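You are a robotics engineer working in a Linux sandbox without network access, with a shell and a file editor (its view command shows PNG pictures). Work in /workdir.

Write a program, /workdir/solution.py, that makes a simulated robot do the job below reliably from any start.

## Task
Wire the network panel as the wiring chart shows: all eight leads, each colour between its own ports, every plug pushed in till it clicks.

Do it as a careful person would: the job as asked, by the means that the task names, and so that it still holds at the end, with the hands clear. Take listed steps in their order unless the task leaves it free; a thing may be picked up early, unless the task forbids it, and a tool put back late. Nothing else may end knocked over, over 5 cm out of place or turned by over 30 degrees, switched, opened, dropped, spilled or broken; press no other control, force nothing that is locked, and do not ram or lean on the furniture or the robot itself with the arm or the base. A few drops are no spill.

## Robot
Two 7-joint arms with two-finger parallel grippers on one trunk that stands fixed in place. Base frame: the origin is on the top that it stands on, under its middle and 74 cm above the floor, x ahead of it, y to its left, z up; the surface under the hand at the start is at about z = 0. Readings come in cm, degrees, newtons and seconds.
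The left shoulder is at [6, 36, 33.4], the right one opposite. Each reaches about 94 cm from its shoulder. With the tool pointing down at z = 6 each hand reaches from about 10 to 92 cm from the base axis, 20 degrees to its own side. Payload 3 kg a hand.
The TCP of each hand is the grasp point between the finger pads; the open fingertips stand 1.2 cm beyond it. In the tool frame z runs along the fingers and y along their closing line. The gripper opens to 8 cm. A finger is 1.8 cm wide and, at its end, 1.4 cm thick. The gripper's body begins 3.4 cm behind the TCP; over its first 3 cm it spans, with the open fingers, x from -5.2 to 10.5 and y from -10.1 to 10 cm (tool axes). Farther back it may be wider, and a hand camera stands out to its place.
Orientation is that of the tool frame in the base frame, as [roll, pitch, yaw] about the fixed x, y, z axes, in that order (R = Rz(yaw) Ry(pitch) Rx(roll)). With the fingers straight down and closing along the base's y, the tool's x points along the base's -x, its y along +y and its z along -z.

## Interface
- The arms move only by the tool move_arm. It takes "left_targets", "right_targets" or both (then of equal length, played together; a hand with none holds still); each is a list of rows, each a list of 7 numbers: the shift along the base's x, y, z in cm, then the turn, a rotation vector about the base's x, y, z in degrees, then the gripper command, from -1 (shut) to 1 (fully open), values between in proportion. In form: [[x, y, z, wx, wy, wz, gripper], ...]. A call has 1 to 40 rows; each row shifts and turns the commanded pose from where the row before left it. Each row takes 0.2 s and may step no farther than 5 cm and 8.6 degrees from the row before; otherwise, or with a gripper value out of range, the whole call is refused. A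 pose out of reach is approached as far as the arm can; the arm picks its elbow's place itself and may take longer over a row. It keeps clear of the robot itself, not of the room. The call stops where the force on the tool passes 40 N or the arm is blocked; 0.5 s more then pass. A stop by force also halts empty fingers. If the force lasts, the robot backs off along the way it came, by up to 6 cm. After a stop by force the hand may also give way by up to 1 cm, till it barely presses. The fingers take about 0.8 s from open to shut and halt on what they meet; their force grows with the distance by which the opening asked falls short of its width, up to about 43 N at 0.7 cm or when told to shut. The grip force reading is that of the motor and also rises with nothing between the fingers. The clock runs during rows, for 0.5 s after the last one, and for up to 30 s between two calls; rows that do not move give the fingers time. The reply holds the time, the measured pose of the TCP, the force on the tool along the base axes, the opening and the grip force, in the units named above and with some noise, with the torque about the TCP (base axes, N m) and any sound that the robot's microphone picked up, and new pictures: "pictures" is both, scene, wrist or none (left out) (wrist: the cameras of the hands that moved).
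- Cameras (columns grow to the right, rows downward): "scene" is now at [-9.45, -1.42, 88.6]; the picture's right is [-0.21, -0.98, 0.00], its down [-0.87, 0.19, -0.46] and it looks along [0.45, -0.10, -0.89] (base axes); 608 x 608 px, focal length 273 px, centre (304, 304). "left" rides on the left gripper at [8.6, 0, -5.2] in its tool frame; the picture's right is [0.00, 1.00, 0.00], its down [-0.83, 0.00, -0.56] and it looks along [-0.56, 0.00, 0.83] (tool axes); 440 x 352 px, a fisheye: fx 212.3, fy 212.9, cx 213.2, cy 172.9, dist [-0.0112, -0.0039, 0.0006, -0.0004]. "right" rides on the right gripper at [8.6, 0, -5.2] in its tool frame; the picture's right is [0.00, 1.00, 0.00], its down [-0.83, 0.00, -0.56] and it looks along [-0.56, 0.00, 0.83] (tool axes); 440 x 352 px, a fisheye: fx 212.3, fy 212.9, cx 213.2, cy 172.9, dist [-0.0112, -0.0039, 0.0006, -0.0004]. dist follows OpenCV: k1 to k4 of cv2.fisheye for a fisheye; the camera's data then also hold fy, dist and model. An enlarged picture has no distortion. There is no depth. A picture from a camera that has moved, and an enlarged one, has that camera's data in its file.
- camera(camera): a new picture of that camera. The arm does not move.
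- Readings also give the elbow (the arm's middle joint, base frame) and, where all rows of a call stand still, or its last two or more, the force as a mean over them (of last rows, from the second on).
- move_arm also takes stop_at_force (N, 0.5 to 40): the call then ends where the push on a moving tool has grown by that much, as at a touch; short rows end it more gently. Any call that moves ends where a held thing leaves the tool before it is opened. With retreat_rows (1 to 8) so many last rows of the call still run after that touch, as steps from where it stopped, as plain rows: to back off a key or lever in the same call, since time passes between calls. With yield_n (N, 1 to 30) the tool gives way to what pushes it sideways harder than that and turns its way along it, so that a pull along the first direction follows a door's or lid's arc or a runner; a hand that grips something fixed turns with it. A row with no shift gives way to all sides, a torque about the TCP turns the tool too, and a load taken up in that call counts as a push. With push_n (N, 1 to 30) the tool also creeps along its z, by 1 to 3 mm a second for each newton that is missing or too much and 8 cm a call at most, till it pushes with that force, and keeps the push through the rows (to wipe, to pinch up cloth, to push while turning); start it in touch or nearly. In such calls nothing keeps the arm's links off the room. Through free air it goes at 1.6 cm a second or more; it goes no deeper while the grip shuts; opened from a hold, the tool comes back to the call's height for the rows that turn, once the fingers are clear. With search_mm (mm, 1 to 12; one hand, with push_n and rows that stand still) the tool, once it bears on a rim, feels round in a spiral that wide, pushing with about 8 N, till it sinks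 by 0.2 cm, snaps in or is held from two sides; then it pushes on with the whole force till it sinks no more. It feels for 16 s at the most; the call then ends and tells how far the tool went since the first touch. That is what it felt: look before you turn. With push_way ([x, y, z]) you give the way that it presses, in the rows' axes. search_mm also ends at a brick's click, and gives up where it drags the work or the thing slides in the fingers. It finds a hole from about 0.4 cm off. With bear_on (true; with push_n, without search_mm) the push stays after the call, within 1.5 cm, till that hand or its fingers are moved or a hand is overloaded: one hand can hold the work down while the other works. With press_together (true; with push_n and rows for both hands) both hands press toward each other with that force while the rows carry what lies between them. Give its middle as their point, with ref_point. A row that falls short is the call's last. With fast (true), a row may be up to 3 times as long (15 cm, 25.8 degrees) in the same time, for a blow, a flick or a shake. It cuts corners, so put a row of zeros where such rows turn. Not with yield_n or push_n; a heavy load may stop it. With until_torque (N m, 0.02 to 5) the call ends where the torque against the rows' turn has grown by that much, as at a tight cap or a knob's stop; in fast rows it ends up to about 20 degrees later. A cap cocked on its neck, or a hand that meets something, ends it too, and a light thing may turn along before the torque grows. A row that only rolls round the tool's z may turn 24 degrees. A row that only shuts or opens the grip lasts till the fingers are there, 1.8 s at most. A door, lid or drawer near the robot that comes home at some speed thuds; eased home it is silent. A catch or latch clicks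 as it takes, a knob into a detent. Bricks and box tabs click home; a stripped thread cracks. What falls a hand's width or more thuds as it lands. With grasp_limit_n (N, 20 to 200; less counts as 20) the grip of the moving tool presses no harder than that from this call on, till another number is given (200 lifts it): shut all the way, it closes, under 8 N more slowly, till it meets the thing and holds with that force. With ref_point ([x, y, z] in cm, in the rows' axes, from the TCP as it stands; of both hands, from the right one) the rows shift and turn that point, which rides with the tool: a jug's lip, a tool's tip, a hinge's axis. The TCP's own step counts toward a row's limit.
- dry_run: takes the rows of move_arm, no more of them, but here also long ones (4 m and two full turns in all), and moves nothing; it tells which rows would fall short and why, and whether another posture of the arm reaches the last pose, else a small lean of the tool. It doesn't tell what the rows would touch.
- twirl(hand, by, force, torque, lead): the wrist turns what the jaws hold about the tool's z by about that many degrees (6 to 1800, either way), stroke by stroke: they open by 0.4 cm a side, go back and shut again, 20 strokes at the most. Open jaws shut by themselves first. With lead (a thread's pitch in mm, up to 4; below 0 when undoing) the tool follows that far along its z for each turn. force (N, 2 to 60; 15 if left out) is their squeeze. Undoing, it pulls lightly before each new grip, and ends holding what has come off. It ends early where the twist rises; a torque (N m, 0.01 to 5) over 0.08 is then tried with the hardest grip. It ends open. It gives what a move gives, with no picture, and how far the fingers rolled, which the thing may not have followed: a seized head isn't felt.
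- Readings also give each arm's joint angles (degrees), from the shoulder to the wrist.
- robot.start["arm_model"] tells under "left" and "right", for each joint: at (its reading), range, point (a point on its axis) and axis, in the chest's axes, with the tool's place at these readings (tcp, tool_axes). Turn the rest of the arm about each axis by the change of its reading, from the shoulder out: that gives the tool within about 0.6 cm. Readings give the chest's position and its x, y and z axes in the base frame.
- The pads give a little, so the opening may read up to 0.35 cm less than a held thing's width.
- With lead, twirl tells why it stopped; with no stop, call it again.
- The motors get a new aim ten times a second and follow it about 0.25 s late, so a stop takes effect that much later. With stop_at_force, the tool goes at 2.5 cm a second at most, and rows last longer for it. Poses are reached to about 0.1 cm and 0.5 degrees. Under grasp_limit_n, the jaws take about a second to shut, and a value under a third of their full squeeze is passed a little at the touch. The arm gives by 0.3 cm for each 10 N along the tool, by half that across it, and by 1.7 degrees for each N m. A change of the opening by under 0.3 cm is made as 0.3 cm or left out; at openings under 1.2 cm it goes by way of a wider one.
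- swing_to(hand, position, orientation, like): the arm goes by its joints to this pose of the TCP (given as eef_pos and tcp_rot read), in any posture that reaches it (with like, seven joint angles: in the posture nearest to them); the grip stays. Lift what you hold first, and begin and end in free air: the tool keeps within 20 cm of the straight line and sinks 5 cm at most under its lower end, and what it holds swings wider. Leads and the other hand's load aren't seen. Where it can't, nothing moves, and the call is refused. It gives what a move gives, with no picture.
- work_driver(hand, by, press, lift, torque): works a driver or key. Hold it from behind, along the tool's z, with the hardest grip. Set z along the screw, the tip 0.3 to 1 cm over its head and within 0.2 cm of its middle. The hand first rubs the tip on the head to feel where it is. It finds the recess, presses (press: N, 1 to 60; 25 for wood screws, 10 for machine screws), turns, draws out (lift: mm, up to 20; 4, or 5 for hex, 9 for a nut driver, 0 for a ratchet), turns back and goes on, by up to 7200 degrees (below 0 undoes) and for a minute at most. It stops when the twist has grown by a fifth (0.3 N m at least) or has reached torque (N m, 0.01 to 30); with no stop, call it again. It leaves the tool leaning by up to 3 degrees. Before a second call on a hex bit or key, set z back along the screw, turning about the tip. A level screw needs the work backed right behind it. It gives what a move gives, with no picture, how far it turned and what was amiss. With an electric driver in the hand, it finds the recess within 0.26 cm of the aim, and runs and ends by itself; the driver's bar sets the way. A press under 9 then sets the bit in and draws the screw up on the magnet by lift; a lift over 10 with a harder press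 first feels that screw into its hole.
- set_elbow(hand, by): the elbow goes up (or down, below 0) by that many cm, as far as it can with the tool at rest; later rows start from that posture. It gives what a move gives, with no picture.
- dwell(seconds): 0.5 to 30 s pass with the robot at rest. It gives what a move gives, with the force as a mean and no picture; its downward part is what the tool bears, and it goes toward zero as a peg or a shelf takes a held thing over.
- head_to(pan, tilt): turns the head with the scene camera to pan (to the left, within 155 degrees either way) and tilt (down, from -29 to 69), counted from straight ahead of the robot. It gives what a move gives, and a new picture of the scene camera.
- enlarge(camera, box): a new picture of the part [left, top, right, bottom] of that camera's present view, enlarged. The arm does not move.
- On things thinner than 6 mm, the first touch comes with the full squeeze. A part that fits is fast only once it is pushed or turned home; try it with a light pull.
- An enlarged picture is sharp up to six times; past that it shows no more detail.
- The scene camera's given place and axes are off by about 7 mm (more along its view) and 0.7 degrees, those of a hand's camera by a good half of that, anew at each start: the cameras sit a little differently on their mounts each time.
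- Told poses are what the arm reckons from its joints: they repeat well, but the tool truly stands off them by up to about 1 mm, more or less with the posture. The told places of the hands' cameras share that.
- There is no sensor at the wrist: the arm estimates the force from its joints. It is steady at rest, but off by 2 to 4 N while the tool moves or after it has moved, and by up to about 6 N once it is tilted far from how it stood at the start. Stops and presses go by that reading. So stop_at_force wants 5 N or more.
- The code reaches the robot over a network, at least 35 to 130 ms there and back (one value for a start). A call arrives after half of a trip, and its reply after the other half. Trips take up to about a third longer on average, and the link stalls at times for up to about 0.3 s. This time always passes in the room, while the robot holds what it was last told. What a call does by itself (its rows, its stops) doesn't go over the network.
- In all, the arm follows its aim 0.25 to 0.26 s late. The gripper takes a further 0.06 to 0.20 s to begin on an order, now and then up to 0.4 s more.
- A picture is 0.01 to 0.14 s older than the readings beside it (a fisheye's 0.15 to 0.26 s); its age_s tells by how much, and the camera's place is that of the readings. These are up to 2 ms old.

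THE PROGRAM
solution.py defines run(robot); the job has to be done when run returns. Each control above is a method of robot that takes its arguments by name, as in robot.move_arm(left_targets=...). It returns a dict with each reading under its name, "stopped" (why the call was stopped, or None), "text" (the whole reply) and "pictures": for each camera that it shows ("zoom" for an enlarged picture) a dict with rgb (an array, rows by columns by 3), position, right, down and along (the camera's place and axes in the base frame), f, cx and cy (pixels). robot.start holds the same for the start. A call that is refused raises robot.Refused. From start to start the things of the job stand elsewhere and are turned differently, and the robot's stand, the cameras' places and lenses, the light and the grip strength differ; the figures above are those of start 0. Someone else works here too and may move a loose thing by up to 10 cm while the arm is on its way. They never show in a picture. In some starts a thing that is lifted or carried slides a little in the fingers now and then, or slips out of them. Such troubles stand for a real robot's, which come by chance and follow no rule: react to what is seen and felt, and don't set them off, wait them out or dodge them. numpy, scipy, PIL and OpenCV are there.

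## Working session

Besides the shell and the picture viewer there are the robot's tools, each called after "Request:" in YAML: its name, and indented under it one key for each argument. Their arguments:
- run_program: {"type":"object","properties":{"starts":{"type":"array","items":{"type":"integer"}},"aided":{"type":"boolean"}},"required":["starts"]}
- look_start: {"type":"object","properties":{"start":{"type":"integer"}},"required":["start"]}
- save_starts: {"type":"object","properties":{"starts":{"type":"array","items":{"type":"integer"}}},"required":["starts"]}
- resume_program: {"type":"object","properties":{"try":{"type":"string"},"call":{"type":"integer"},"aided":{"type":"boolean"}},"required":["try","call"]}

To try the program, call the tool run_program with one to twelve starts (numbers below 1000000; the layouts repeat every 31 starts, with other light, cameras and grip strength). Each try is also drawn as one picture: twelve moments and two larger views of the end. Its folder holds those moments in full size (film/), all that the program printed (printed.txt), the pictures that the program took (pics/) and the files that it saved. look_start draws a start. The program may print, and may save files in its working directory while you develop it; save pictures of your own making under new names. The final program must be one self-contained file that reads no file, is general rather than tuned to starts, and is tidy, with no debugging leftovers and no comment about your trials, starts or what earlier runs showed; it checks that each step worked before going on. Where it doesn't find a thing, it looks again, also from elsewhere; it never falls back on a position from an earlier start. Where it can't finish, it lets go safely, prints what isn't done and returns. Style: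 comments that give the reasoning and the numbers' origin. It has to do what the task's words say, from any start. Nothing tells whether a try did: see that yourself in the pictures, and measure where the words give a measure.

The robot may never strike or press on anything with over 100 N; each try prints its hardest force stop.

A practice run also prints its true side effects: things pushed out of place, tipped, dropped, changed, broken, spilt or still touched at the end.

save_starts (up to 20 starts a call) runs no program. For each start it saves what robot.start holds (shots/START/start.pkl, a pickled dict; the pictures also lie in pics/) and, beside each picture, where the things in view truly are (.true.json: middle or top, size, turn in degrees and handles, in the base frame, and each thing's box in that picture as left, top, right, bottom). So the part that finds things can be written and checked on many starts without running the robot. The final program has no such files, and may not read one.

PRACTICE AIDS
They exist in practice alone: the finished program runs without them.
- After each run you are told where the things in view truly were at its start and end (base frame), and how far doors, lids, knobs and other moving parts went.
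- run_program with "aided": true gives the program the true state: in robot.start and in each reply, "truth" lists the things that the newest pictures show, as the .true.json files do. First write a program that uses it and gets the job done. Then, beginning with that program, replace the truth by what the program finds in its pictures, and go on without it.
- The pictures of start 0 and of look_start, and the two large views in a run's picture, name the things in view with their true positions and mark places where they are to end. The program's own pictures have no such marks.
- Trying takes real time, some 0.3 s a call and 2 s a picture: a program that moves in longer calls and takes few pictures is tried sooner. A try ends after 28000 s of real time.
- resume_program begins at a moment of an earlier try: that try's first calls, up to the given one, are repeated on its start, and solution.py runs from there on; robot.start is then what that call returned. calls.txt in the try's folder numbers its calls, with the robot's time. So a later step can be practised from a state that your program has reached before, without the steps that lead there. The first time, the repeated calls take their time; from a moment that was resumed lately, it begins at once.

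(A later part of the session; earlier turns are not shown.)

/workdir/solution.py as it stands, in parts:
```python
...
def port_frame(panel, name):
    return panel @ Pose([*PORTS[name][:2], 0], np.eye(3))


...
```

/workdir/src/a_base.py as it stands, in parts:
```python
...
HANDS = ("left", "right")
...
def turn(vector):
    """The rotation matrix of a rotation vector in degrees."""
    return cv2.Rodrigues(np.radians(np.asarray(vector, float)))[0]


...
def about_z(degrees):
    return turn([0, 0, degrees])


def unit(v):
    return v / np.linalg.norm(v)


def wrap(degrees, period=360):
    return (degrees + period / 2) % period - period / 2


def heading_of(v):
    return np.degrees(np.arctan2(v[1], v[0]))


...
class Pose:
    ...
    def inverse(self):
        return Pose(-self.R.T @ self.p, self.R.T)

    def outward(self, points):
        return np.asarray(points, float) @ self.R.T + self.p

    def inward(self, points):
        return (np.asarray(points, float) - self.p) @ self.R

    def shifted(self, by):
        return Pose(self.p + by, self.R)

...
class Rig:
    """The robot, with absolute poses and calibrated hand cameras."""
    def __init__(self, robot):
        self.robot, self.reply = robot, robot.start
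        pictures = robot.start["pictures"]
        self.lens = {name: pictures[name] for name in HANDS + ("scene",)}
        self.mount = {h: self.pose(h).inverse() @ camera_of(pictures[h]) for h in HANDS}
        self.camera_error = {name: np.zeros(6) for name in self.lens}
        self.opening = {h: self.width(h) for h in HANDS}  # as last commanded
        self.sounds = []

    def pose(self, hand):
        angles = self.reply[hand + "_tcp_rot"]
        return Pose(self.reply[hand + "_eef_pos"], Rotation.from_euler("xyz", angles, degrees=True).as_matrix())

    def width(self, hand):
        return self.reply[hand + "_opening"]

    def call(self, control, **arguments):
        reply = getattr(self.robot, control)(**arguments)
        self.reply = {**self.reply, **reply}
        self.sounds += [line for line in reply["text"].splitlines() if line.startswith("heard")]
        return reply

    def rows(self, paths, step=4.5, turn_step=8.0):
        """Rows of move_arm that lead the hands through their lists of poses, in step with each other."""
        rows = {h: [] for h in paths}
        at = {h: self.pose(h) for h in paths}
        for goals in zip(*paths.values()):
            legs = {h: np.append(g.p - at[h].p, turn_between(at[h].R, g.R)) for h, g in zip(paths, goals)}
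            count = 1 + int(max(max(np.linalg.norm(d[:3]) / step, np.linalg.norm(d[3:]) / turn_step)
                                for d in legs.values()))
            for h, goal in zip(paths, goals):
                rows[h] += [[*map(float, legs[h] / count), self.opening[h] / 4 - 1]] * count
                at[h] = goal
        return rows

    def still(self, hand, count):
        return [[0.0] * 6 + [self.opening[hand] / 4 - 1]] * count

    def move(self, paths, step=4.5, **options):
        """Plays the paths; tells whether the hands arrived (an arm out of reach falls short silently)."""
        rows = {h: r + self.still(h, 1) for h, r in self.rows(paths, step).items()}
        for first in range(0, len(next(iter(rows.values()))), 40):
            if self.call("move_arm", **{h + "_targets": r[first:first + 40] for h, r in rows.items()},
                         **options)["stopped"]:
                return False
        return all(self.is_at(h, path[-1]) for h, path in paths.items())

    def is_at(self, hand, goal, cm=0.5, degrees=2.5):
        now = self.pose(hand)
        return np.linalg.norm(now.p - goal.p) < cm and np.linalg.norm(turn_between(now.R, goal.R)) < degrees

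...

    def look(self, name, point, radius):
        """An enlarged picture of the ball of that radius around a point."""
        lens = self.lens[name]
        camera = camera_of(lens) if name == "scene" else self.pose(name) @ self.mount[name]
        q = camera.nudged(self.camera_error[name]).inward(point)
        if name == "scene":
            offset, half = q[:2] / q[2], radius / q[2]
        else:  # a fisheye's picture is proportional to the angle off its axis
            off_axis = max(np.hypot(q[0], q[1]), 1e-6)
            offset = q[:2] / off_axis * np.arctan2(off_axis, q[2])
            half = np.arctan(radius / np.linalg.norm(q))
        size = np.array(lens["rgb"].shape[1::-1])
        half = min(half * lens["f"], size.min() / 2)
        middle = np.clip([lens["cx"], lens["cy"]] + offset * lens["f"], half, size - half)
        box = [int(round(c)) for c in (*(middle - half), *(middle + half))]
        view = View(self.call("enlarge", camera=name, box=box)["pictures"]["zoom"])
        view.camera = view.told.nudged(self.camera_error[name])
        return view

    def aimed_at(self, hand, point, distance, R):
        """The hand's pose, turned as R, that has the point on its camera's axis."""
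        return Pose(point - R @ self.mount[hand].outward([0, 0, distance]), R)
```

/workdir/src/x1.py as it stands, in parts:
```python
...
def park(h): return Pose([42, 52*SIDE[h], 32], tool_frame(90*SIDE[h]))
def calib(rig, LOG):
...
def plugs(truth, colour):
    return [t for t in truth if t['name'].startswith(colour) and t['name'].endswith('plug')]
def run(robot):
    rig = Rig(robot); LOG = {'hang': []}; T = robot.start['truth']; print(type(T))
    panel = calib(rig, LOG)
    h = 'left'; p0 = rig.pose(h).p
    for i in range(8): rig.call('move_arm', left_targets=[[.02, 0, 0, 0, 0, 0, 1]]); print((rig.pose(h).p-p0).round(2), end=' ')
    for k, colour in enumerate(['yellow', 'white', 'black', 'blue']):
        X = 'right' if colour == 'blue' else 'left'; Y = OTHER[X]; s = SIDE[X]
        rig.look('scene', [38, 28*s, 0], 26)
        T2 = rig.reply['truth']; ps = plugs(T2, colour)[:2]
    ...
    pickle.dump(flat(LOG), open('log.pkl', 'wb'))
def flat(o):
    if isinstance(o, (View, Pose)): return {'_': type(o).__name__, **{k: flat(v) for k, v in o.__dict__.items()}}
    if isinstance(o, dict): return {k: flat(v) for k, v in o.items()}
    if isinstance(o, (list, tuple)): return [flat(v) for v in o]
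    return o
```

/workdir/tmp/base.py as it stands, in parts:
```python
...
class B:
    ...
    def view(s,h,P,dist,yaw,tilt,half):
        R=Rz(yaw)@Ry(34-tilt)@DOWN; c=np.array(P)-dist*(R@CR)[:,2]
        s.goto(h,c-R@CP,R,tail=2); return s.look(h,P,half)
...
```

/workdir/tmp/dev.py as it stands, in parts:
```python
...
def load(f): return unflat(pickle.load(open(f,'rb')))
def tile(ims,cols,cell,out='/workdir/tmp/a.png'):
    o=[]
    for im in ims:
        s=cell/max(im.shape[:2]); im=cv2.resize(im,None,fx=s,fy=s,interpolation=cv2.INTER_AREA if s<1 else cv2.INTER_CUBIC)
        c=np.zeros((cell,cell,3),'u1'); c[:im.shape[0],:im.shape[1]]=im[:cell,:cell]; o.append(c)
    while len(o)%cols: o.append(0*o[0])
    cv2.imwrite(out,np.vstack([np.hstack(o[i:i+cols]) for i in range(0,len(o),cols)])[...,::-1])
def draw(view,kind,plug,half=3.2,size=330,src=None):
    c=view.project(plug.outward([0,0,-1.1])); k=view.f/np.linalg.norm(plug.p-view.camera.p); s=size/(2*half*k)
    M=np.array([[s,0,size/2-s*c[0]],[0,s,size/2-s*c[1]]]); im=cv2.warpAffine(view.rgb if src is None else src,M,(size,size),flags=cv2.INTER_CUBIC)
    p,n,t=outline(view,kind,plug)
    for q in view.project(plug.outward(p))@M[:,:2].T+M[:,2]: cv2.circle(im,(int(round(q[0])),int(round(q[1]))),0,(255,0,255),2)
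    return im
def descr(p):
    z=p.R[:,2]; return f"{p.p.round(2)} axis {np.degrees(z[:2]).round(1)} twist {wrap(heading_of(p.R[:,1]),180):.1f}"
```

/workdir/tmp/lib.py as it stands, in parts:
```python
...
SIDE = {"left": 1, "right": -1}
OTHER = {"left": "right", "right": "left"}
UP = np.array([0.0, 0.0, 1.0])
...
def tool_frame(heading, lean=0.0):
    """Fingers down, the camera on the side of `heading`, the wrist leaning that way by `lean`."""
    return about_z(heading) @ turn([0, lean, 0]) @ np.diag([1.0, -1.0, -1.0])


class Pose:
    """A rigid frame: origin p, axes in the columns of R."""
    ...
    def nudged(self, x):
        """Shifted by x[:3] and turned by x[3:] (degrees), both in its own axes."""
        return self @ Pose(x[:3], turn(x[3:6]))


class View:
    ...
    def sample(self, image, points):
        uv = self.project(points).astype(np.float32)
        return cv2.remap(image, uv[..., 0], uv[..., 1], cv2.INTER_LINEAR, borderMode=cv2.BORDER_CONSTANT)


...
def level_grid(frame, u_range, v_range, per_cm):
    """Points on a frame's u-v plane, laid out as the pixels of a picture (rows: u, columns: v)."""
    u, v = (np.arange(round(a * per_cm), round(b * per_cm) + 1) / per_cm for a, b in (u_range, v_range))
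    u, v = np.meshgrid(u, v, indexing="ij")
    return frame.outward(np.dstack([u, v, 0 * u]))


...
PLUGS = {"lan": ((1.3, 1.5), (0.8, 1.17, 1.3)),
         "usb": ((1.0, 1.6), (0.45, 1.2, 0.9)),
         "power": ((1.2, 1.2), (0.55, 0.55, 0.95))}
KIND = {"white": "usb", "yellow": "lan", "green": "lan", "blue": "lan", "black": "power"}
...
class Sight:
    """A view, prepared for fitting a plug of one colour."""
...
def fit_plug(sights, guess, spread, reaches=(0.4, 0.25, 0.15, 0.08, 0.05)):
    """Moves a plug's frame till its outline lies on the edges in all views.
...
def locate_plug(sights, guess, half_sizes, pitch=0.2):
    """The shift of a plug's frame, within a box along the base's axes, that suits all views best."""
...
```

View /workdir/tmp/a.png

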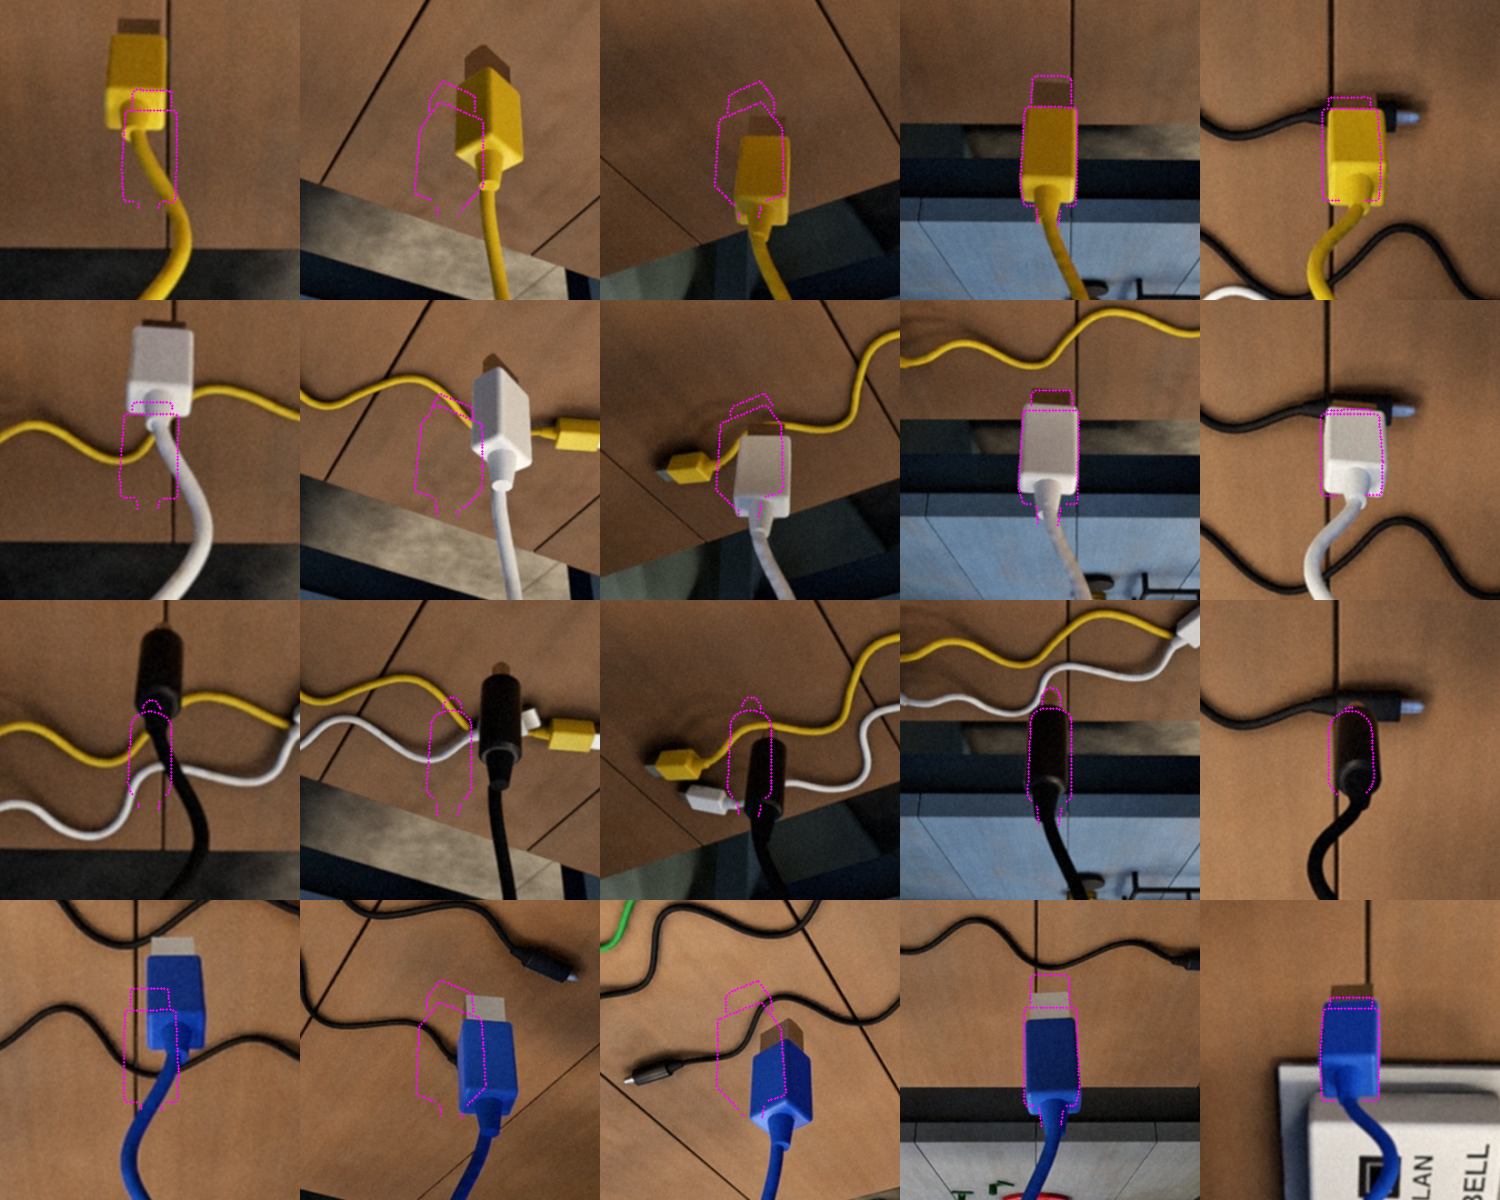

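```bash
cd /workdir; cat > tmp/t3.py <<'E'
from dev import *
L=load('runs/012_start2/log.pkl'); E=pickle.load(open('tmp/e012.pkl','rb')); ims=[]
for c,vs,tr,hp in L['hang']:
    X='right' if c=='blue' else 'left'; Y=OTHER[X]; s=SIDE[X]
    v=vs[0]; v.camera=v.told.nudged(E[Y]); si=[Sight(v,c)]
    g=Pose([44,33.5*s,13],tool_frame(-90*s))
    q,ql=fit_plug(si,locate_plug(si,g,(3,.2,3))[0],[1,1,1,15,15,40]); print(c,descr(q),ql)
    fr=Pose(q.p,np.column_stack([-UP,[1,0,0],np.cross(-UP,[1,0,0])]))
    im=v.sample(v.rgb,level_grid(fr,(-16,2),(-5,5),35)); im=im.copy()
    for k in range(0,19): cv2.line(im,(0,k*35),(350,k*35),(255,255,255),1) if k%2==0 else 0
    for k in range(0,11): cv2.line(im,(k*35,0),(k*35,630),(255,255,255),1)
    ims.append(im)
cv2.imwrite('tmp/a.png',np.hstack(ims)[...,::-1])
E
python tmp/t3.py
```

```text
yellow [44.9  33.64 13.12] axis [0.5 3.5] twist -1.8 0.8598319818514801
white [44.32 33.08 13.43] axis [-1.  3.] twist -4.3 0.7878046946569564
black [44.19 33.69 12.56] axis [-2.  -1.3] twist 2.4 0.8492542747508836
blue [ 45.06 -34.38  13.11] axis [ 0.6 -1.8] twist 0.4 0.8891333111852158
```

View /workdir/tmp/a.png

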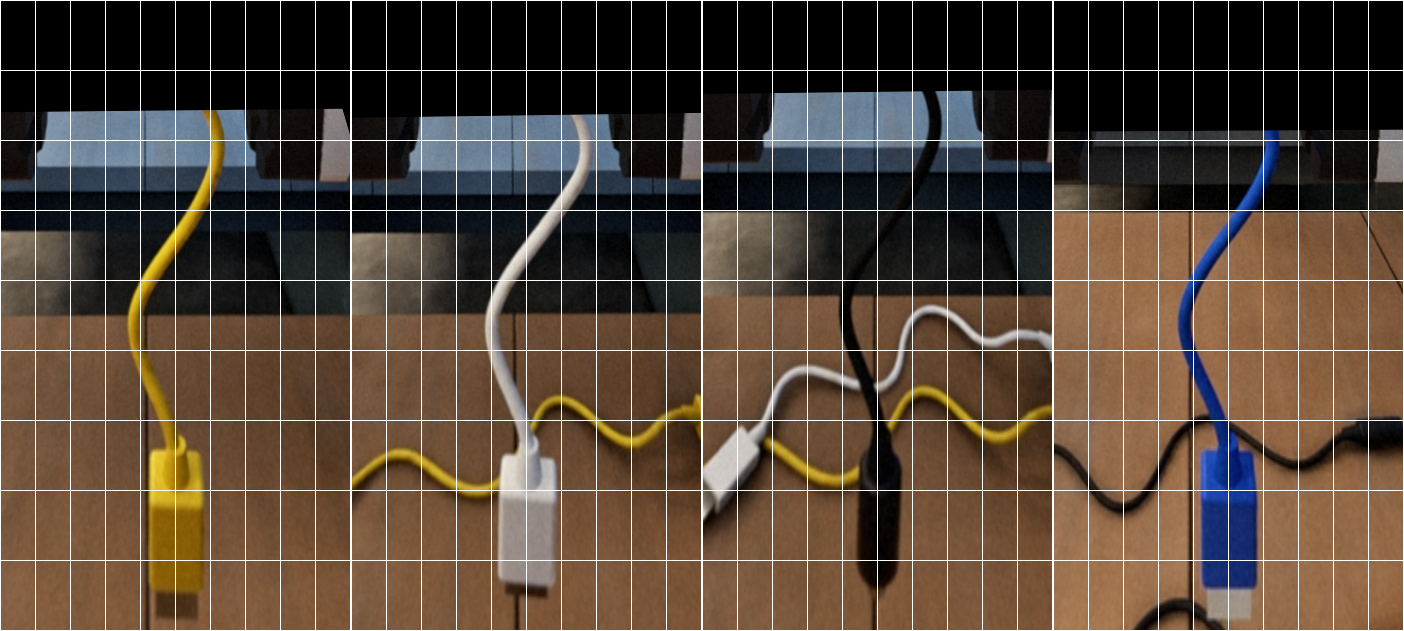

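```bash
cd /workdir
python - <<'E'
s=open('src/a_base.py').read()
s=s.replace("""        self.sounds = []
""","""        self.aim = {h: self.pose(h) for h in HANDS}  # likewise: rows count from there, not from the reading
        self.sounds = []
""")
s=s.replace("""        at = {h: self.pose(h) for h in paths}
""","""        at = dict(self.aim)
""")
s=s.replace("""                         **options)["stopped"]:
                return False
        return all(self.is_at(h, path[-1]) for h, path in paths.items())
""","""                         **options)["stopped"]:
                self.aim.update({h: self.pose(h) for h in paths})
                return False
        arrived = {h: self.is_at(h, path[-1]) for h, path in paths.items()}
        self.aim.update({h: path[-1] if arrived[h] else self.pose(h) for h, path in paths.items()})
        return all(arrived.values())
""")
s=s.replace("""    def look(self, name""","""    def press(self, hand, way, force, rows, **options):
        self.call("move_arm", **{hand + "_targets": self.still(hand, rows)},
                  push_n=force, push_way=[float(c) for c in way], **options)
        self.aim[hand] = self.pose(hand)

    def look(self, name""")
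open('src/a_base.py','w').write(s)
x=open('src/x1.py').read()
open('src/x0.py','w').write(x[:x.index('def run(')]+x[x.index('def flat('):])
E
cat > src/x2.py <<'E'
ALPHA, ROLL = 33, 16
GRIP = Pose(np.zeros(3), turn([0, ALPHA, 0])) @ Pose([-0.25, 0, 2.05], np.eye(3))
def descr(p):
    z=p.R[:,2]; return f"{p.p.round(2)} axis {np.degrees(z[:2]).round(1)} twist {wrap(heading_of(p.R[:,1]),180):.1f}"
def dgrip(g):
    t = g.inward([0,0,0]); return f"alpha {np.degrees(np.arctan2(g.R[0,2], g.R[2,2])):.1f} roll {np.degrees(g.R[1,2]):.1f} twist {np.degrees(np.arcsin(g.R[1,0])):.1f} tcp {t.round(2)}"
def say(rig, h, tag):
    r = rig.reply; print(' ', tag, r[h+'_eef_pos'], r[h+'_tcp_rot'], r[h+'_ft_force'], (r['stopped'] or '')[:60], rig.sounds); rig.sounds.clear()
def hang_grasp(rig, X, Y, colour, guess, LOG):
    s = SIDE[Y]; rig.opening[Y] = 6
    P = guess + [0, 0, 2]
    rig.move({Y: [rig.aimed_at(Y, P, 27, tool_frame(90*s+18, 5))]}); v1 = rig.look(Y, P, 8)
    rig.move({Y: [rig.aimed_at(Y, P, 24, tool_frame(90*s-18, 15))]}); v2 = rig.look(Y, P, 7)
    si = [Sight(v, colour) for v in (v1, v2)]; g = Pose(guess, tool_frame(90*s))
    p, sc = locate_plug(si, g, (5, 5, 4))
    q, ql = max((fit_plug(si, p.nudged([0,0,0,0,0,t]), [1,1,1,15,15,30]) for t in ((0,) if colour == 'black' else (0,-35,35,-70,70))), key=lambda r: r[1])
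    print(colour, Y, 'hang', descr(q), round(sc, 2), round(ql, 2))
    if colour == 'black':
        z = q.R[:, 2]; y = unit(np.cross(z, g.R[:, 0])); q = Pose(q.p, np.column_stack([np.cross(y, z), y, z]))
    hs = np.arange(4.6, 7.1, .2); off = -1.15*np.sin((hs-3.6)/5.8*np.pi)
    sides = {k: np.mean([S_.view.sample(S_.like, q.outward(np.column_stack([0*hs, k*abs(off), -hs]))[None]).mean() for S_ in si]) for k in (1, -1)}
    k = max(sides, key=sides.get); print('  sides', sides)
    pivot = Pose([0, 0, -1.75], np.eye(3))
    G = q @ pivot @ Pose(np.zeros(3), turn([-k*ROLL, 0, 0])) @ pivot.inverse() @ GRIP.inverse()
    back = q.R[:, 0]
    ok = rig.move({Y: [G.shifted(5*back), G]}, step=2.5); v3 = rig.look(Y, q.outward([0,0,-1.1]), 3)
    q2, ql = fit_plug([Sight(v3, colour)], q, [.5,.5,.5,10,10,15]); print('  before', ok, dgrip(rig.pose(Y).inverse() @ q2), round(ql, 2))
    w = rig.grip(Y, 0); v4 = rig.look(Y, q.outward([0,0,-1.1]), 3); T = rig.pose(Y)
    g2, ql = fit_plug([Sight(v4, colour)], T @ GRIP, [.5,.03,.5,2,10,8]); print('  held', w, dgrip(T.inverse() @ g2), round(ql, 2))
    LOG.append((colour, [v1, v2, v3, v4], [q, q, q2, g2], T))
    return T.inverse() @ g2
def in_hand(rig, h, colour, grip, LOG):
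    T = rig.pose(h); v = rig.look(h, (T @ grip).outward([0,0,-1.1]), 3)
    g, ql = fit_plug([Sight(v, colour)], T @ grip, [.5,.03,.5,2,10,8]); print('  in hand', h, rig.width(h), dgrip(T.inverse() @ g), round(ql, 2))
    LOG.append((colour, [v], [g], T)); return T.inverse() @ g
def insert(rig, h, colour, grip, panel, port, LOG):
    L = PLUGS[KIND[colour]][1][2]; seat = port_frame(panel, port) @ Pose(np.zeros(3), tool_frame(0))
    G = seat @ grip.inverse(); say(rig, h, 'hover')
    grip = in_hand(rig, h, colour, grip, LOG); G = seat @ grip.inverse()
    rig.move({h: [G.shifted((L+1)*UP), G.shifted((L+.2)*UP)]}, step=1.5)
    def rel(): return seat.inward((rig.pose(h) @ grip).outward([0, 0, L])).round(2)
    print('  tip', rel())
    rig.press(h, -UP, 20, 8, search_mm=3); say(rig, h, f'search {rel()}')
    for i in range(3):
        if L - rel()[2] < .15: break
        rig.press(h, -UP, 24, 8); say(rig, h, f'push {rel()}')
    LOG.append((colour, [rig.look(h, seat.p+UP, 3)], [rig.pose(h) @ grip], None))
    rig.grip(h, 2.3); T = rig.pose(h)
    return T.shifted(-5*T.R[:, 2])
def run(robot):
    rig = Rig(robot); LOG = {'g': []}
    try: job(rig, LOG)
    finally: pickle.dump(flat(LOG), open('log.pkl', 'wb'))
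def job(rig, LOG):
    panel = calib(rig, LOG); G = LOG['g']
    p0 = rig.pose('left').p
    rig.call('move_arm', left_targets=[[4.5,0,0,0,0,0,1]]*14); print('far', rig.pose('left').p-p0, rig.reply['stopped']); rig.call('move_arm', left_targets=[[-4.5,0,0,0,0,0,1]]*8); print('back', rig.pose('left').p-p0)
    rig.aim['left'] = rig.pose('left'); rig.move({'left': [park('left')]})
    for colour, first, second in [('white', 'THERMOSTAT USB', 'ROUTER USB'), ('yellow', 'MODEM LAN', 'ROUTER WAN'), ('black', 'MODEM POWER', 'SUPPLY A')]:
        X, Y = 'left', 'right'; s = SIDE[X]
        rig.look('scene', [38, 28*s, 0], 26)
        t = max(plugs(rig.reply['truth'], colour)[:2], key=lambda t: t['centre'][0]); head = wrap(t['yaw']+90, 180)
        P = np.array([*t['centre'][:2], 1.4]) - .6*about_z(head)[:, 0]; R = tool_frame(head)
        rig.opening[X] = 3.0
        rig.move({X: [Pose(P+[0, 0, 9], R)]}); rig.move({X: [Pose(P, R)]}, step=2); print(colour, 'w', rig.grip(X, 0))
        S = np.array([44, 30*s, 0.])
        rig.move({X: [Pose(P+[-6, 0, 20], R), Pose(P+[-6, 0, 34], R), Pose(S+[0, 6.5*s, 37], tool_frame(90*s, 15))]})
        gY = hang_grasp(rig, X, Y, colour, S+[0, 0, 13], G)
        V = lambda h, dy, z, lean: Pose(S+[0, SIDE[h]*dy, z], tool_frame(90*SIDE[h], lean))
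        print('swap', rig.move({X: [V(X, 10, 30, 15), V(X, 10, 24, 15), V(X, 5, 18, 15)], Y: [V(Y, 4, 22, 20), V(Y, 5, 28, 0), V(Y, 5, 34, -15)]}))
        gY = in_hand(rig, Y, colour, gY, G)
        rig.grip(X, 6); rig.move({X: [V(X, 12, 22, 15)]})
        gX = hang_grasp(rig, Y, X, colour, S+[0, 0, 13], G)
        print('level', rig.move({X: [V(X, 5, 20, 30), V(X, 7, 26, 20)], Y: [V(Y, 8, 30, 10), V(Y, 7, 26, 20)]}))
        L = PLUGS[KIND[colour]][1][2]
        hov = lambda h, port, g, z: (port_frame(panel[h], port) @ Pose([0, 0, L+z], tool_frame(0))) @ g.inverse()
        H = hov(X, first, gX, 2.5); W = Pose(H.p+panel[X].R @ [0, -15, 5], panel[X].R @ tool_frame(-90, 20))
        print('over', rig.move({X: [Pose(H.p+[0, 0, 14], tool_frame(90, 20)), H.shifted(8*UP), H], Y: [W.shifted(9*UP), W.shifted(3*UP), W]}))
        B = insert(rig, X, colour, gX, panel[X], first, G)
        rig.move({X: [B, B.shifted([0, 6, 12]), park(X)]})
        H = hov(Y, second, gY, 2.5)
        print('over', rig.move({Y: [H.shifted(5*UP), H]}))
        B = insert(rig, Y, colour, gY, panel[Y], second, G)
        rig.move({Y: [B, B.shifted([0, 0, 14]), park(Y)]})
        LOG[colour] = rig.look('scene', panel[X].outward([4, 6, 2]), 18)
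E
cat src/[a-w]_*.py src/x0.py src/x2.py > solution.py; python -c "import solution"
```

```text
(no output)
```

Request:
run_program:
  starts: [2]
  aided: true

```text
start 2: the program ran to its end; ended at 329 s after 159 calls; force stops 1, the hardest at 40 N; side effects: none; picture: runs/013_start2/film.png
truly, at the start (base frame, cm): yellow network lead middle [38.0, 16.5, 0.2]; yellow network plug middle [25.6, 17.4, 0.7], turned -94.0 degrees; yellow network plug middle [50.3, 15.6, 0.7], turned -94.0 degrees; white usb lead middle [37.1, 21.2, 0.2]; white usb plug middle [24.8, 21.9, 0.5], turned -93.0 degrees; white usb plug middle [49.2, 20.5, 0.5], turned -93.0 degrees; black power lead middle [44.4, 24.4, 0.2]; black power plug middle [32.3, 25.9, 0.6], turned -97.0 degrees; black power plug middle [56.5, 22.8, 0.6], turned -97.0 degrees; black power lead middle [33.1, 31.7, 0.2]; black power plug middle [20.8, 31.9, 0.6], turned -91.0 degrees; black power plug middle [45.2, 31.4, 0.6], turned -91.0 degrees; blue network lead middle [31.6, -31.0, 0.3]; blue network plug middle [19.6, -28.1, 0.7], turned -103.0 degrees; blue network plug middle [43.7, -33.8, 0.7], turned -103.0 degrees; green network lead middle [32.3, -36.4, 0.2]
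truly, at the end (base frame, cm): yellow network lead middle [33.2, 5.4, 5.1]; yellow network plug middle [32.1, -4.4, 4.4], turned 42.0 degrees; yellow network plug middle [42.6, 10.3, 4.2], turned -84.0 degrees; white usb lead middle [25.3, -4.1, 3.1]; white usb plug middle [29.6, -4.9, 4.3], turned 82.0 degrees; white usb plug middle [31.4, 1.6, 1.5], turned 60.0 degrees; black power lead middle [38.1, -2.3, 6.2]; black power plug middle [43.8, -3.1, 4.7], turned 85.0 degrees; black power plug middle [42.0, 0.8, 1.3], turned 99.0 degrees; black power lead middle [33.1, 31.7, 0.2]; black power plug middle [20.8, 31.9, 0.6], turned -91.0 degrees; black power plug middle [45.2, 31.4, 0.6], turned -91.0 degrees; blue network lead middle [31.6, -31.0, 0.3]; blue network plug middle [19.6, -28.1, 0.7], turned -103.0 degrees; blue network plug middle [43.7, -33.8, 0.7], turned -103.0 degrees; green network lead middle [32.3, -36.4, 0.2]
rue
  hover [45.22, 7.87, 8.86] [176.0, 38.9, -5.2] [-1.2, 2.4, 3.0]  []
  in hand left 1.4 alpha 40.1 roll -1.0 twist -2.5 tcp [ 1.74  0.01 -1.87] 0.46
  tip [ 0.06  0.09 -0.01]
  search [ 0.22 -0.01  0.7 ] [46.0, 7.77, 5.89] [178.7, 38.7, -5.5] [-1.5, 2.3, 4.9] stopped in row 8 (left hand): it sank and bears again, or is []
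  push [0.27 0.02 0.74] [46.06, 7.73, 5.85] [178.9, 38.9, -5.4] [-6.1, 5.9, 22.5]  []
  push [0.27 0.03 0.74] [46.06, 7.73, 5.85] [178.8, 38.9, -5.4] [-3.7, 5.2, 21.8]  []
  push [0.28 0.03 0.74] [46.07, 7.73, 5.85] [178.8, 38.9, -5.4] [-4.4, 6.0, 24.6]  []
over True
  hover [33.07, -5.2, 9.23] [-179.3, 33.5, -3.8] [1.2, 1.9, -0.7]  []
  in hand right 1.45 alpha 34.3 roll -0.4 twist 4.9 tcp [ 0.59 -0.05 -2.09] 0.5
  tip [-0.12 -0.01 -0.27]
  search [-0.28 -0.01  0.3 ] [33.04, -4.94, 6.43] [178.7, 35.8, 3.2] [2.1, 0.5, 2.2] stopped in row 8 (right hand): it sank and bears again, or i []
  push [-0.26 -0.02  0.31] [33.07, -4.92, 6.42] [178.4, 36.1, 2.9] [-2.3, -2.4, 22.4]  []
  push [-0.26 -0.02  0.31] [33.08, -4.91, 6.42] [178.3, 36.2, 2.8] [-2.6, -2.7, 25.8]  []
  push [-0.26 -0.03  0.32] [33.08, -4.9, 6.41] [178.3, 36.2, 2.8] [-2.1, -2.3, 22.4]  []
black w 1.06
black right hang [44.02 29.73 13.23] axis [-1.1  3.5] twist 22.5 0.86 0.62
  sides {1: np.float32(0.3205827), -1: np.float32(0.23070686)}
  before True alpha 32.7 roll -15.4 twist 2.2 tcp [-0.02 -0.26 -1.75] 0.46
  held 1.08 alpha 34.9 roll 0.1 twist -0.6 tcp [ 0.48  0.02 -1.92] 0.41
swap True
  in hand right 1.08 alpha 31.4 roll -0.2 twist -0.5 tcp [ 0.56  0.02 -2.  ] 0.43
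black left hang [43.72 30.78 12.3 ] axis [-2.2 -5. ] twist -14.5 0.85 0.83
  sides {1: np.float32(0.3895534), -1: np.float32(0.002653133)}
  before True alpha 31.8 roll -15.9 twist 16.0 tcp [ 0.36 -0.28 -2.05] 0.44
  held 0.0 alpha 31.2 roll -0.3 twist 0.1 tcp [-0.07 -0.01 -1.85] 0.16
level True
over True
  hover [43.96, 4.05, 8.59] [179.4, 31.3, -1.4] [-1.3, 2.3, 3.5]  []
  in hand left 0.0 alpha 30.5 roll -0.1 twist 0.1 tcp [-0.21 -0.01 -1.73] 0.08
  tip [ 0.01 -0.01 -0.14]
  search [ 0.27 -0.46  1.09] [44.12, 4.49, 4.98] [179.8, 30.7, 0.3] [-4.4, 3.6, 11.0]  []
over True
  hover [44.52, -3.34, 8.69] [179.6, 31.4, -2.1] [2.4, 0.9, -1.1]  []
  in hand right 1.08 alpha 31.0 roll -0.1 twist 0.6 tcp [ 0.53 -0.02 -1.98] 0.43
  tip [ 0.03 -0.04 -0.08]
  search [-0.16 -0.08  0.99] [44.35, -3.2, 5.29] [179.9, 32.8, -0.5] [0.7, 1.5, 2.0] stopped in row 8 (right hand): it sank and bears again, or i ['heard: snap']
```

```bash
cd /workdir; head -48 runs/013_start2/printed.txt | cut -c1-200; cat > tmp/t4.py <<'E'
from dev import *
L=load(sys.argv[1]+'/log.pkl'); ims=[]
for c,vs,ps,T in L['g']:
    ims+=[draw(v,KIND[c],q,3.4,240) for v,q in zip(vs,ps)]
tile(ims,7,240)
E
python tmp/t4.py runs/013_start2
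```

```text
left [-0.12 -0.15 -0.27 -0.09  0.23  0.2 ] [32.61 -8.45  3.39] -1.08 56
right [ 0.08  0.31  0.13 -0.13 -0.33 -0.18] [32.57 -8.45  3.36] -1.24 53
far [3.794e+01 1.000e-02 1.500e-01] stopped in row 9 (left hand): the force on the tool passed its limit at 40 N (the readings are from after the stop); the commanded pose is now the measured one
back [1.96 0.04 0.23]
white w 1.52
white right hang [44.05 29.87 13.18] axis [-1.   1.4] twist -4.3 0.87 0.88
  sides {1: np.float32(0.8546138), -1: np.float32(0.002046681)}
  before True alpha 32.1 roll -16.7 twist 2.4 tcp [ 0.01 -0.17 -1.82] 0.51
  held 1.52 alpha 27.9 roll 0.1 twist -1.2 tcp [ 0.34  0.03 -2.24] 0.31
swap True
  in hand right 1.52 alpha 29.2 roll -0.1 twist 0.4 tcp [ 0.6   0.01 -2.34] 0.39
white left hang [44.21 30.99 12.3 ] axis [-0.7 -5. ] twist -7.9 0.88 0.78
  sides {1: np.float32(0.5566346), -1: np.float32(0.37467515)}
  before True alpha 32.4 roll -15.9 twist 0.5 tcp [ 0.44 -0.13 -2.35] 0.34
  held 0.0 alpha 34.0 roll -0.7 twist 3.3 tcp [ 0.34 -0.05 -2.08] 0.13
level True
over True
  hover [33.09, 6.32, 8.78] [179.5, 33.9, 1.7] [-0.3, 1.6, 3.1]  []
  in hand left 0.0 alpha 31.0 roll -1.2 twist 3.7 tcp [-0.03 -0.06 -2.08] 0.09
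  tip [-0.11  0.03 -0.13]
  search [-0.01 -0.22  1.41] [32.86, 6.6, 4.96] [179.2, 31.3, 6.3] [-4.5, 9.2, 13.2]  []
over True
  hover [33.27, -1.66, 8.98] [179.9, 29.3, -1.0] [1.5, 0.7, -1.1]  []
  in hand right 1.52 alpha 30.8 roll -0.7 twist 5.5 tcp [ 0.47 -0.09 -2.23] 0.45
  tip [ 0.02  0.02 -0.15]
  search [ 0.08 -0.08  0.06] [33.24, -1.45, 6.43] [177.9, 30.3, 1.6] [0.5, 1.6, 4.2] stopped in row 8 (right hand): it sank and bears again, or i []
  push [ 0.1  -0.07  0.15] [33.29, -1.45, 6.34] [177.8, 30.7, 1.6] [-3.1, -2.4, 23.9]  []
  push [ 0.1  -0.07  0.16] [33.29, -1.45, 6.33] [177.8, 30.7, 1.6] [-2.9, -2.5, 23.6]  []
  push [ 0.11 -0.07  0.16] [33.3, -1.45, 6.33] [177.8, 30.7, 1.5] [-2.8, -2.4, 23.6]  []
yellow w 1.43
yellow right hang [43.87 30.09 13.18] axis [-1.8  3.6] twist -7.1 0.81 0.6
  sides {1: np.float32(0.41209903), -1: np.float32(0.0)}
  before True alpha 34.6 roll -17.1 twist 0.4 tcp [ 0.46 -0.07 -1.96] 0.83
  held 1.45 alpha 34.0 roll -0.0 twist 0.6 tcp [ 0.53  0.   -2.06] 0.66
swap True
  in hand right 1.45 alpha 33.6 roll 0.5 twist -3.0 tcp [ 0.55  0.08 -2.12] 0.64
yellow left hang [43.91 30.93 12.41] axis [-1.3 -4.1] twist -7.9 0.84 0.58
  sides {1: np.float32(0.3822604), -1: np.float32(0.0)}
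  before True alpha 35.8 roll -16.7 twist -3.3 tcp [ 1.38 -0.07 -1.64] 0.87
  held 1.4 alpha 39.8 roll -2.8 twist -1.1 tcp [ 1.08 -0.08 -1.87] 0.39
level True
over True
  hover [45.22, 7.87, 8.86] [176.0, 38.9, -5.2] [-1.2, 2.4, 3.0]  []
  in hand left 1.4 alpha 40.1 roll -1.0 twist -2.5 tcp [ 1.74  0.01 -1.87] 0.46
  tip [ 0.06  0.09 -0.01]
  search [ 0.22 -0.01  0.7 ] [46.0, 7.77, 5.89] [178.7, 38.7, -5.5] [-1.5, 2.3, 4.9] stopped in row 8 (left hand): it sank and bears again, or is []
  push [0.27 0.02 0.74] [46.06, 7.73, 5.85] [178.9, 38.9, -5.4] [-6.1, 5.9, 22.5]  []
  push [0.27 0.03 0.74] [46.06, 7.73, 5.85] [178.8, 38.9, -5.4] [-3.7, 5.2, 21.8]  []
```

View /workdir/tmp/a.png

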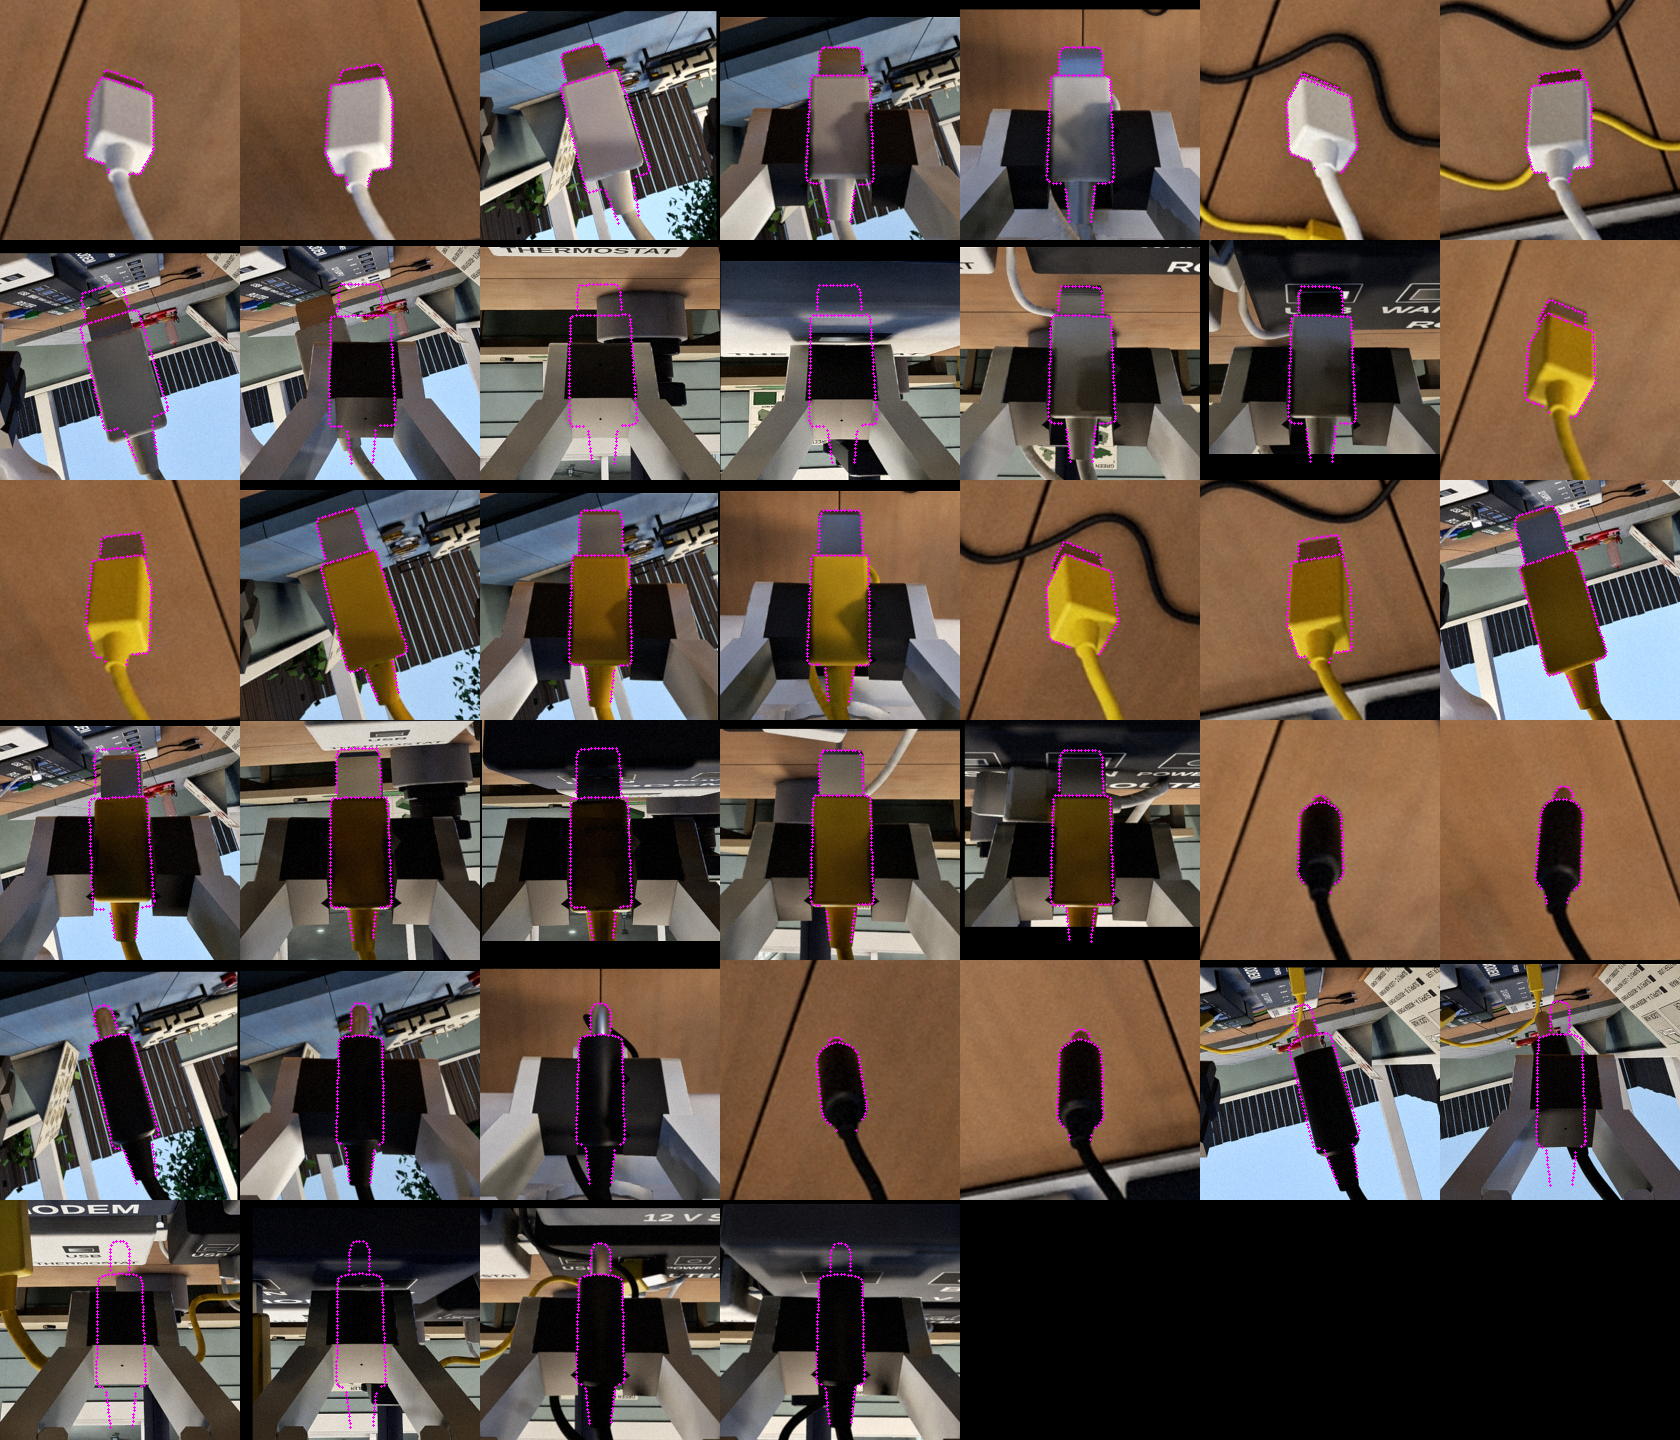

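```bash
cd /workdir; ls -la --time-style=full-iso runs/013_start2 runs/012_start2 | cut -c30-; ls -la --time-style=full-iso runs/013_start2/pics | awk '{print $7,$9}' | grep png | sed -n '1,100p' | tr '\n' ' ' | cut -c1-600; echo; cat runs/013_start2/calls.txt | sed -n 1,95p | awk '{printf "%s:%s%s ",$1,$2,substr($4,1,1)}'
```

```text
 4096 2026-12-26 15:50:03.543784273 +0000 .
 4096 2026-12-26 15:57:08.027804566 +0000 ..
 2139 1970-01-01 00:00:00.000000000 +0000 calls.txt
 4096 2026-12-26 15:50:03.503784271 +0000 film
60704 1970-01-01 00:00:00.000000000 +0000 film.png
12756 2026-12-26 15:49:45.927783431 +0000 log.pkl
 4096 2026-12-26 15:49:16.303330271 +0000 pics
  673 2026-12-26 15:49:16.331782016 +0000 printed.txt
16579 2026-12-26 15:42:41.608788381 +0000 solution.py



 4096 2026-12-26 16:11:22.979845438 +0000 .
 4096 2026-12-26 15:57:08.027804566 +0000 ..
 3113 1970-01-01 00:00:00.000000000 +0000 calls.txt
 4096 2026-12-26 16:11:22.963845437 +0000 film
46696 1970-01-01 00:00:00.000000000 +0000 film.png
28462 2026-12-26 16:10:51.323843925 +0000 log.pkl
 4096 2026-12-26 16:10:51.295743217 +0000 pics
 5104 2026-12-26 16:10:38.681589260 +0000 printed.txt
31662 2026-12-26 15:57:08.032570951 +0000 solution.py
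00:00:00.000000000 000_left.png 00:00:00.000000000 000_right.png 00:00:00.000000000 000_scene.png 00:00:00.000000000 002_zoom.png 00:00:00.000000000 005_zoom.png 00:00:00.000000000 007_zoom.png 00:00:00.000000000 010_zoom.png 00:00:00.000000000 012_zoom.png 00:00:00.000000000 014_zoom.png 00:00:00.000000000 018_zoom.png 00:00:00.000000000 021_zoom.png 00:00:00.000000000 023_zoom.png 00:00:00.000000000 026_zoom.png 00:00:00.000000000 028_zoom.png 00:00:00.000000000 035_zoom.png 00:00:00.000000000 043_zoom.png 00:00:00.000000000 046_zoom.png 00:00:00.000000000 048_zoom.png 00:00:00.000000000 050

1:3.2m 2:3.3e 3:7.3m 4:7.4e 5:9.8m 6:9.9e 7:13.1m 8:13.2e 9:15.0m 10:15.1e 11:16.9m 12:17.0e 13:23.6m 14:26.6m 15:26.8e 16:29.2m 17:29.3e 18:32.5m 19:32.6e 20:34.4m 21:34.5e 22:36.3m 23:36.4e 24:41.9m 25:44.6m 26:47.6m 27:49.4m 28:49.5e 29:52.6m 30:54.5m 31:56.0m 32:61.0m 33:65.2m 34:65.3e 35:67.1m 36:67.2e 37:70.0m 38:70.0e 39:71.9m 40:72.0e 41:76.0m 42:76.1e 43:77.7m 44:79.0m 45:81.1m 46:81.2e 47:83.0m 48:83.1e 49:85.8m 50:85.9e 51:87.9m 52:88.0e 53:90.1m 54:95.3m 55:95.4e 56:96.8m 57:115.3m 58:115.3e 59:117.2m 60:121.4m 61:125.0m 62:125.1e 63:126.5m 64:134.1m 65:136.3m 66:138.5m 67:140.7m 68:140.8e 69:143.0m 70:147.6m 71:147.7e 72:147.8e 73:151.2m 74:153.0m 75:154.4m 76:159.4m 77:163.6m 78:163.7e 79:165.5m 80:165.6e 81:168.3m 82:168.4e 83:170.3m 84:170.4e 85:173.2m 86:173.3e 87:174.9m 88:176.3m 89:177.7m 90:177.8e 91:179.6m 92:179.7e 93:182.4m 94:182.5e 95:184.3m 
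```

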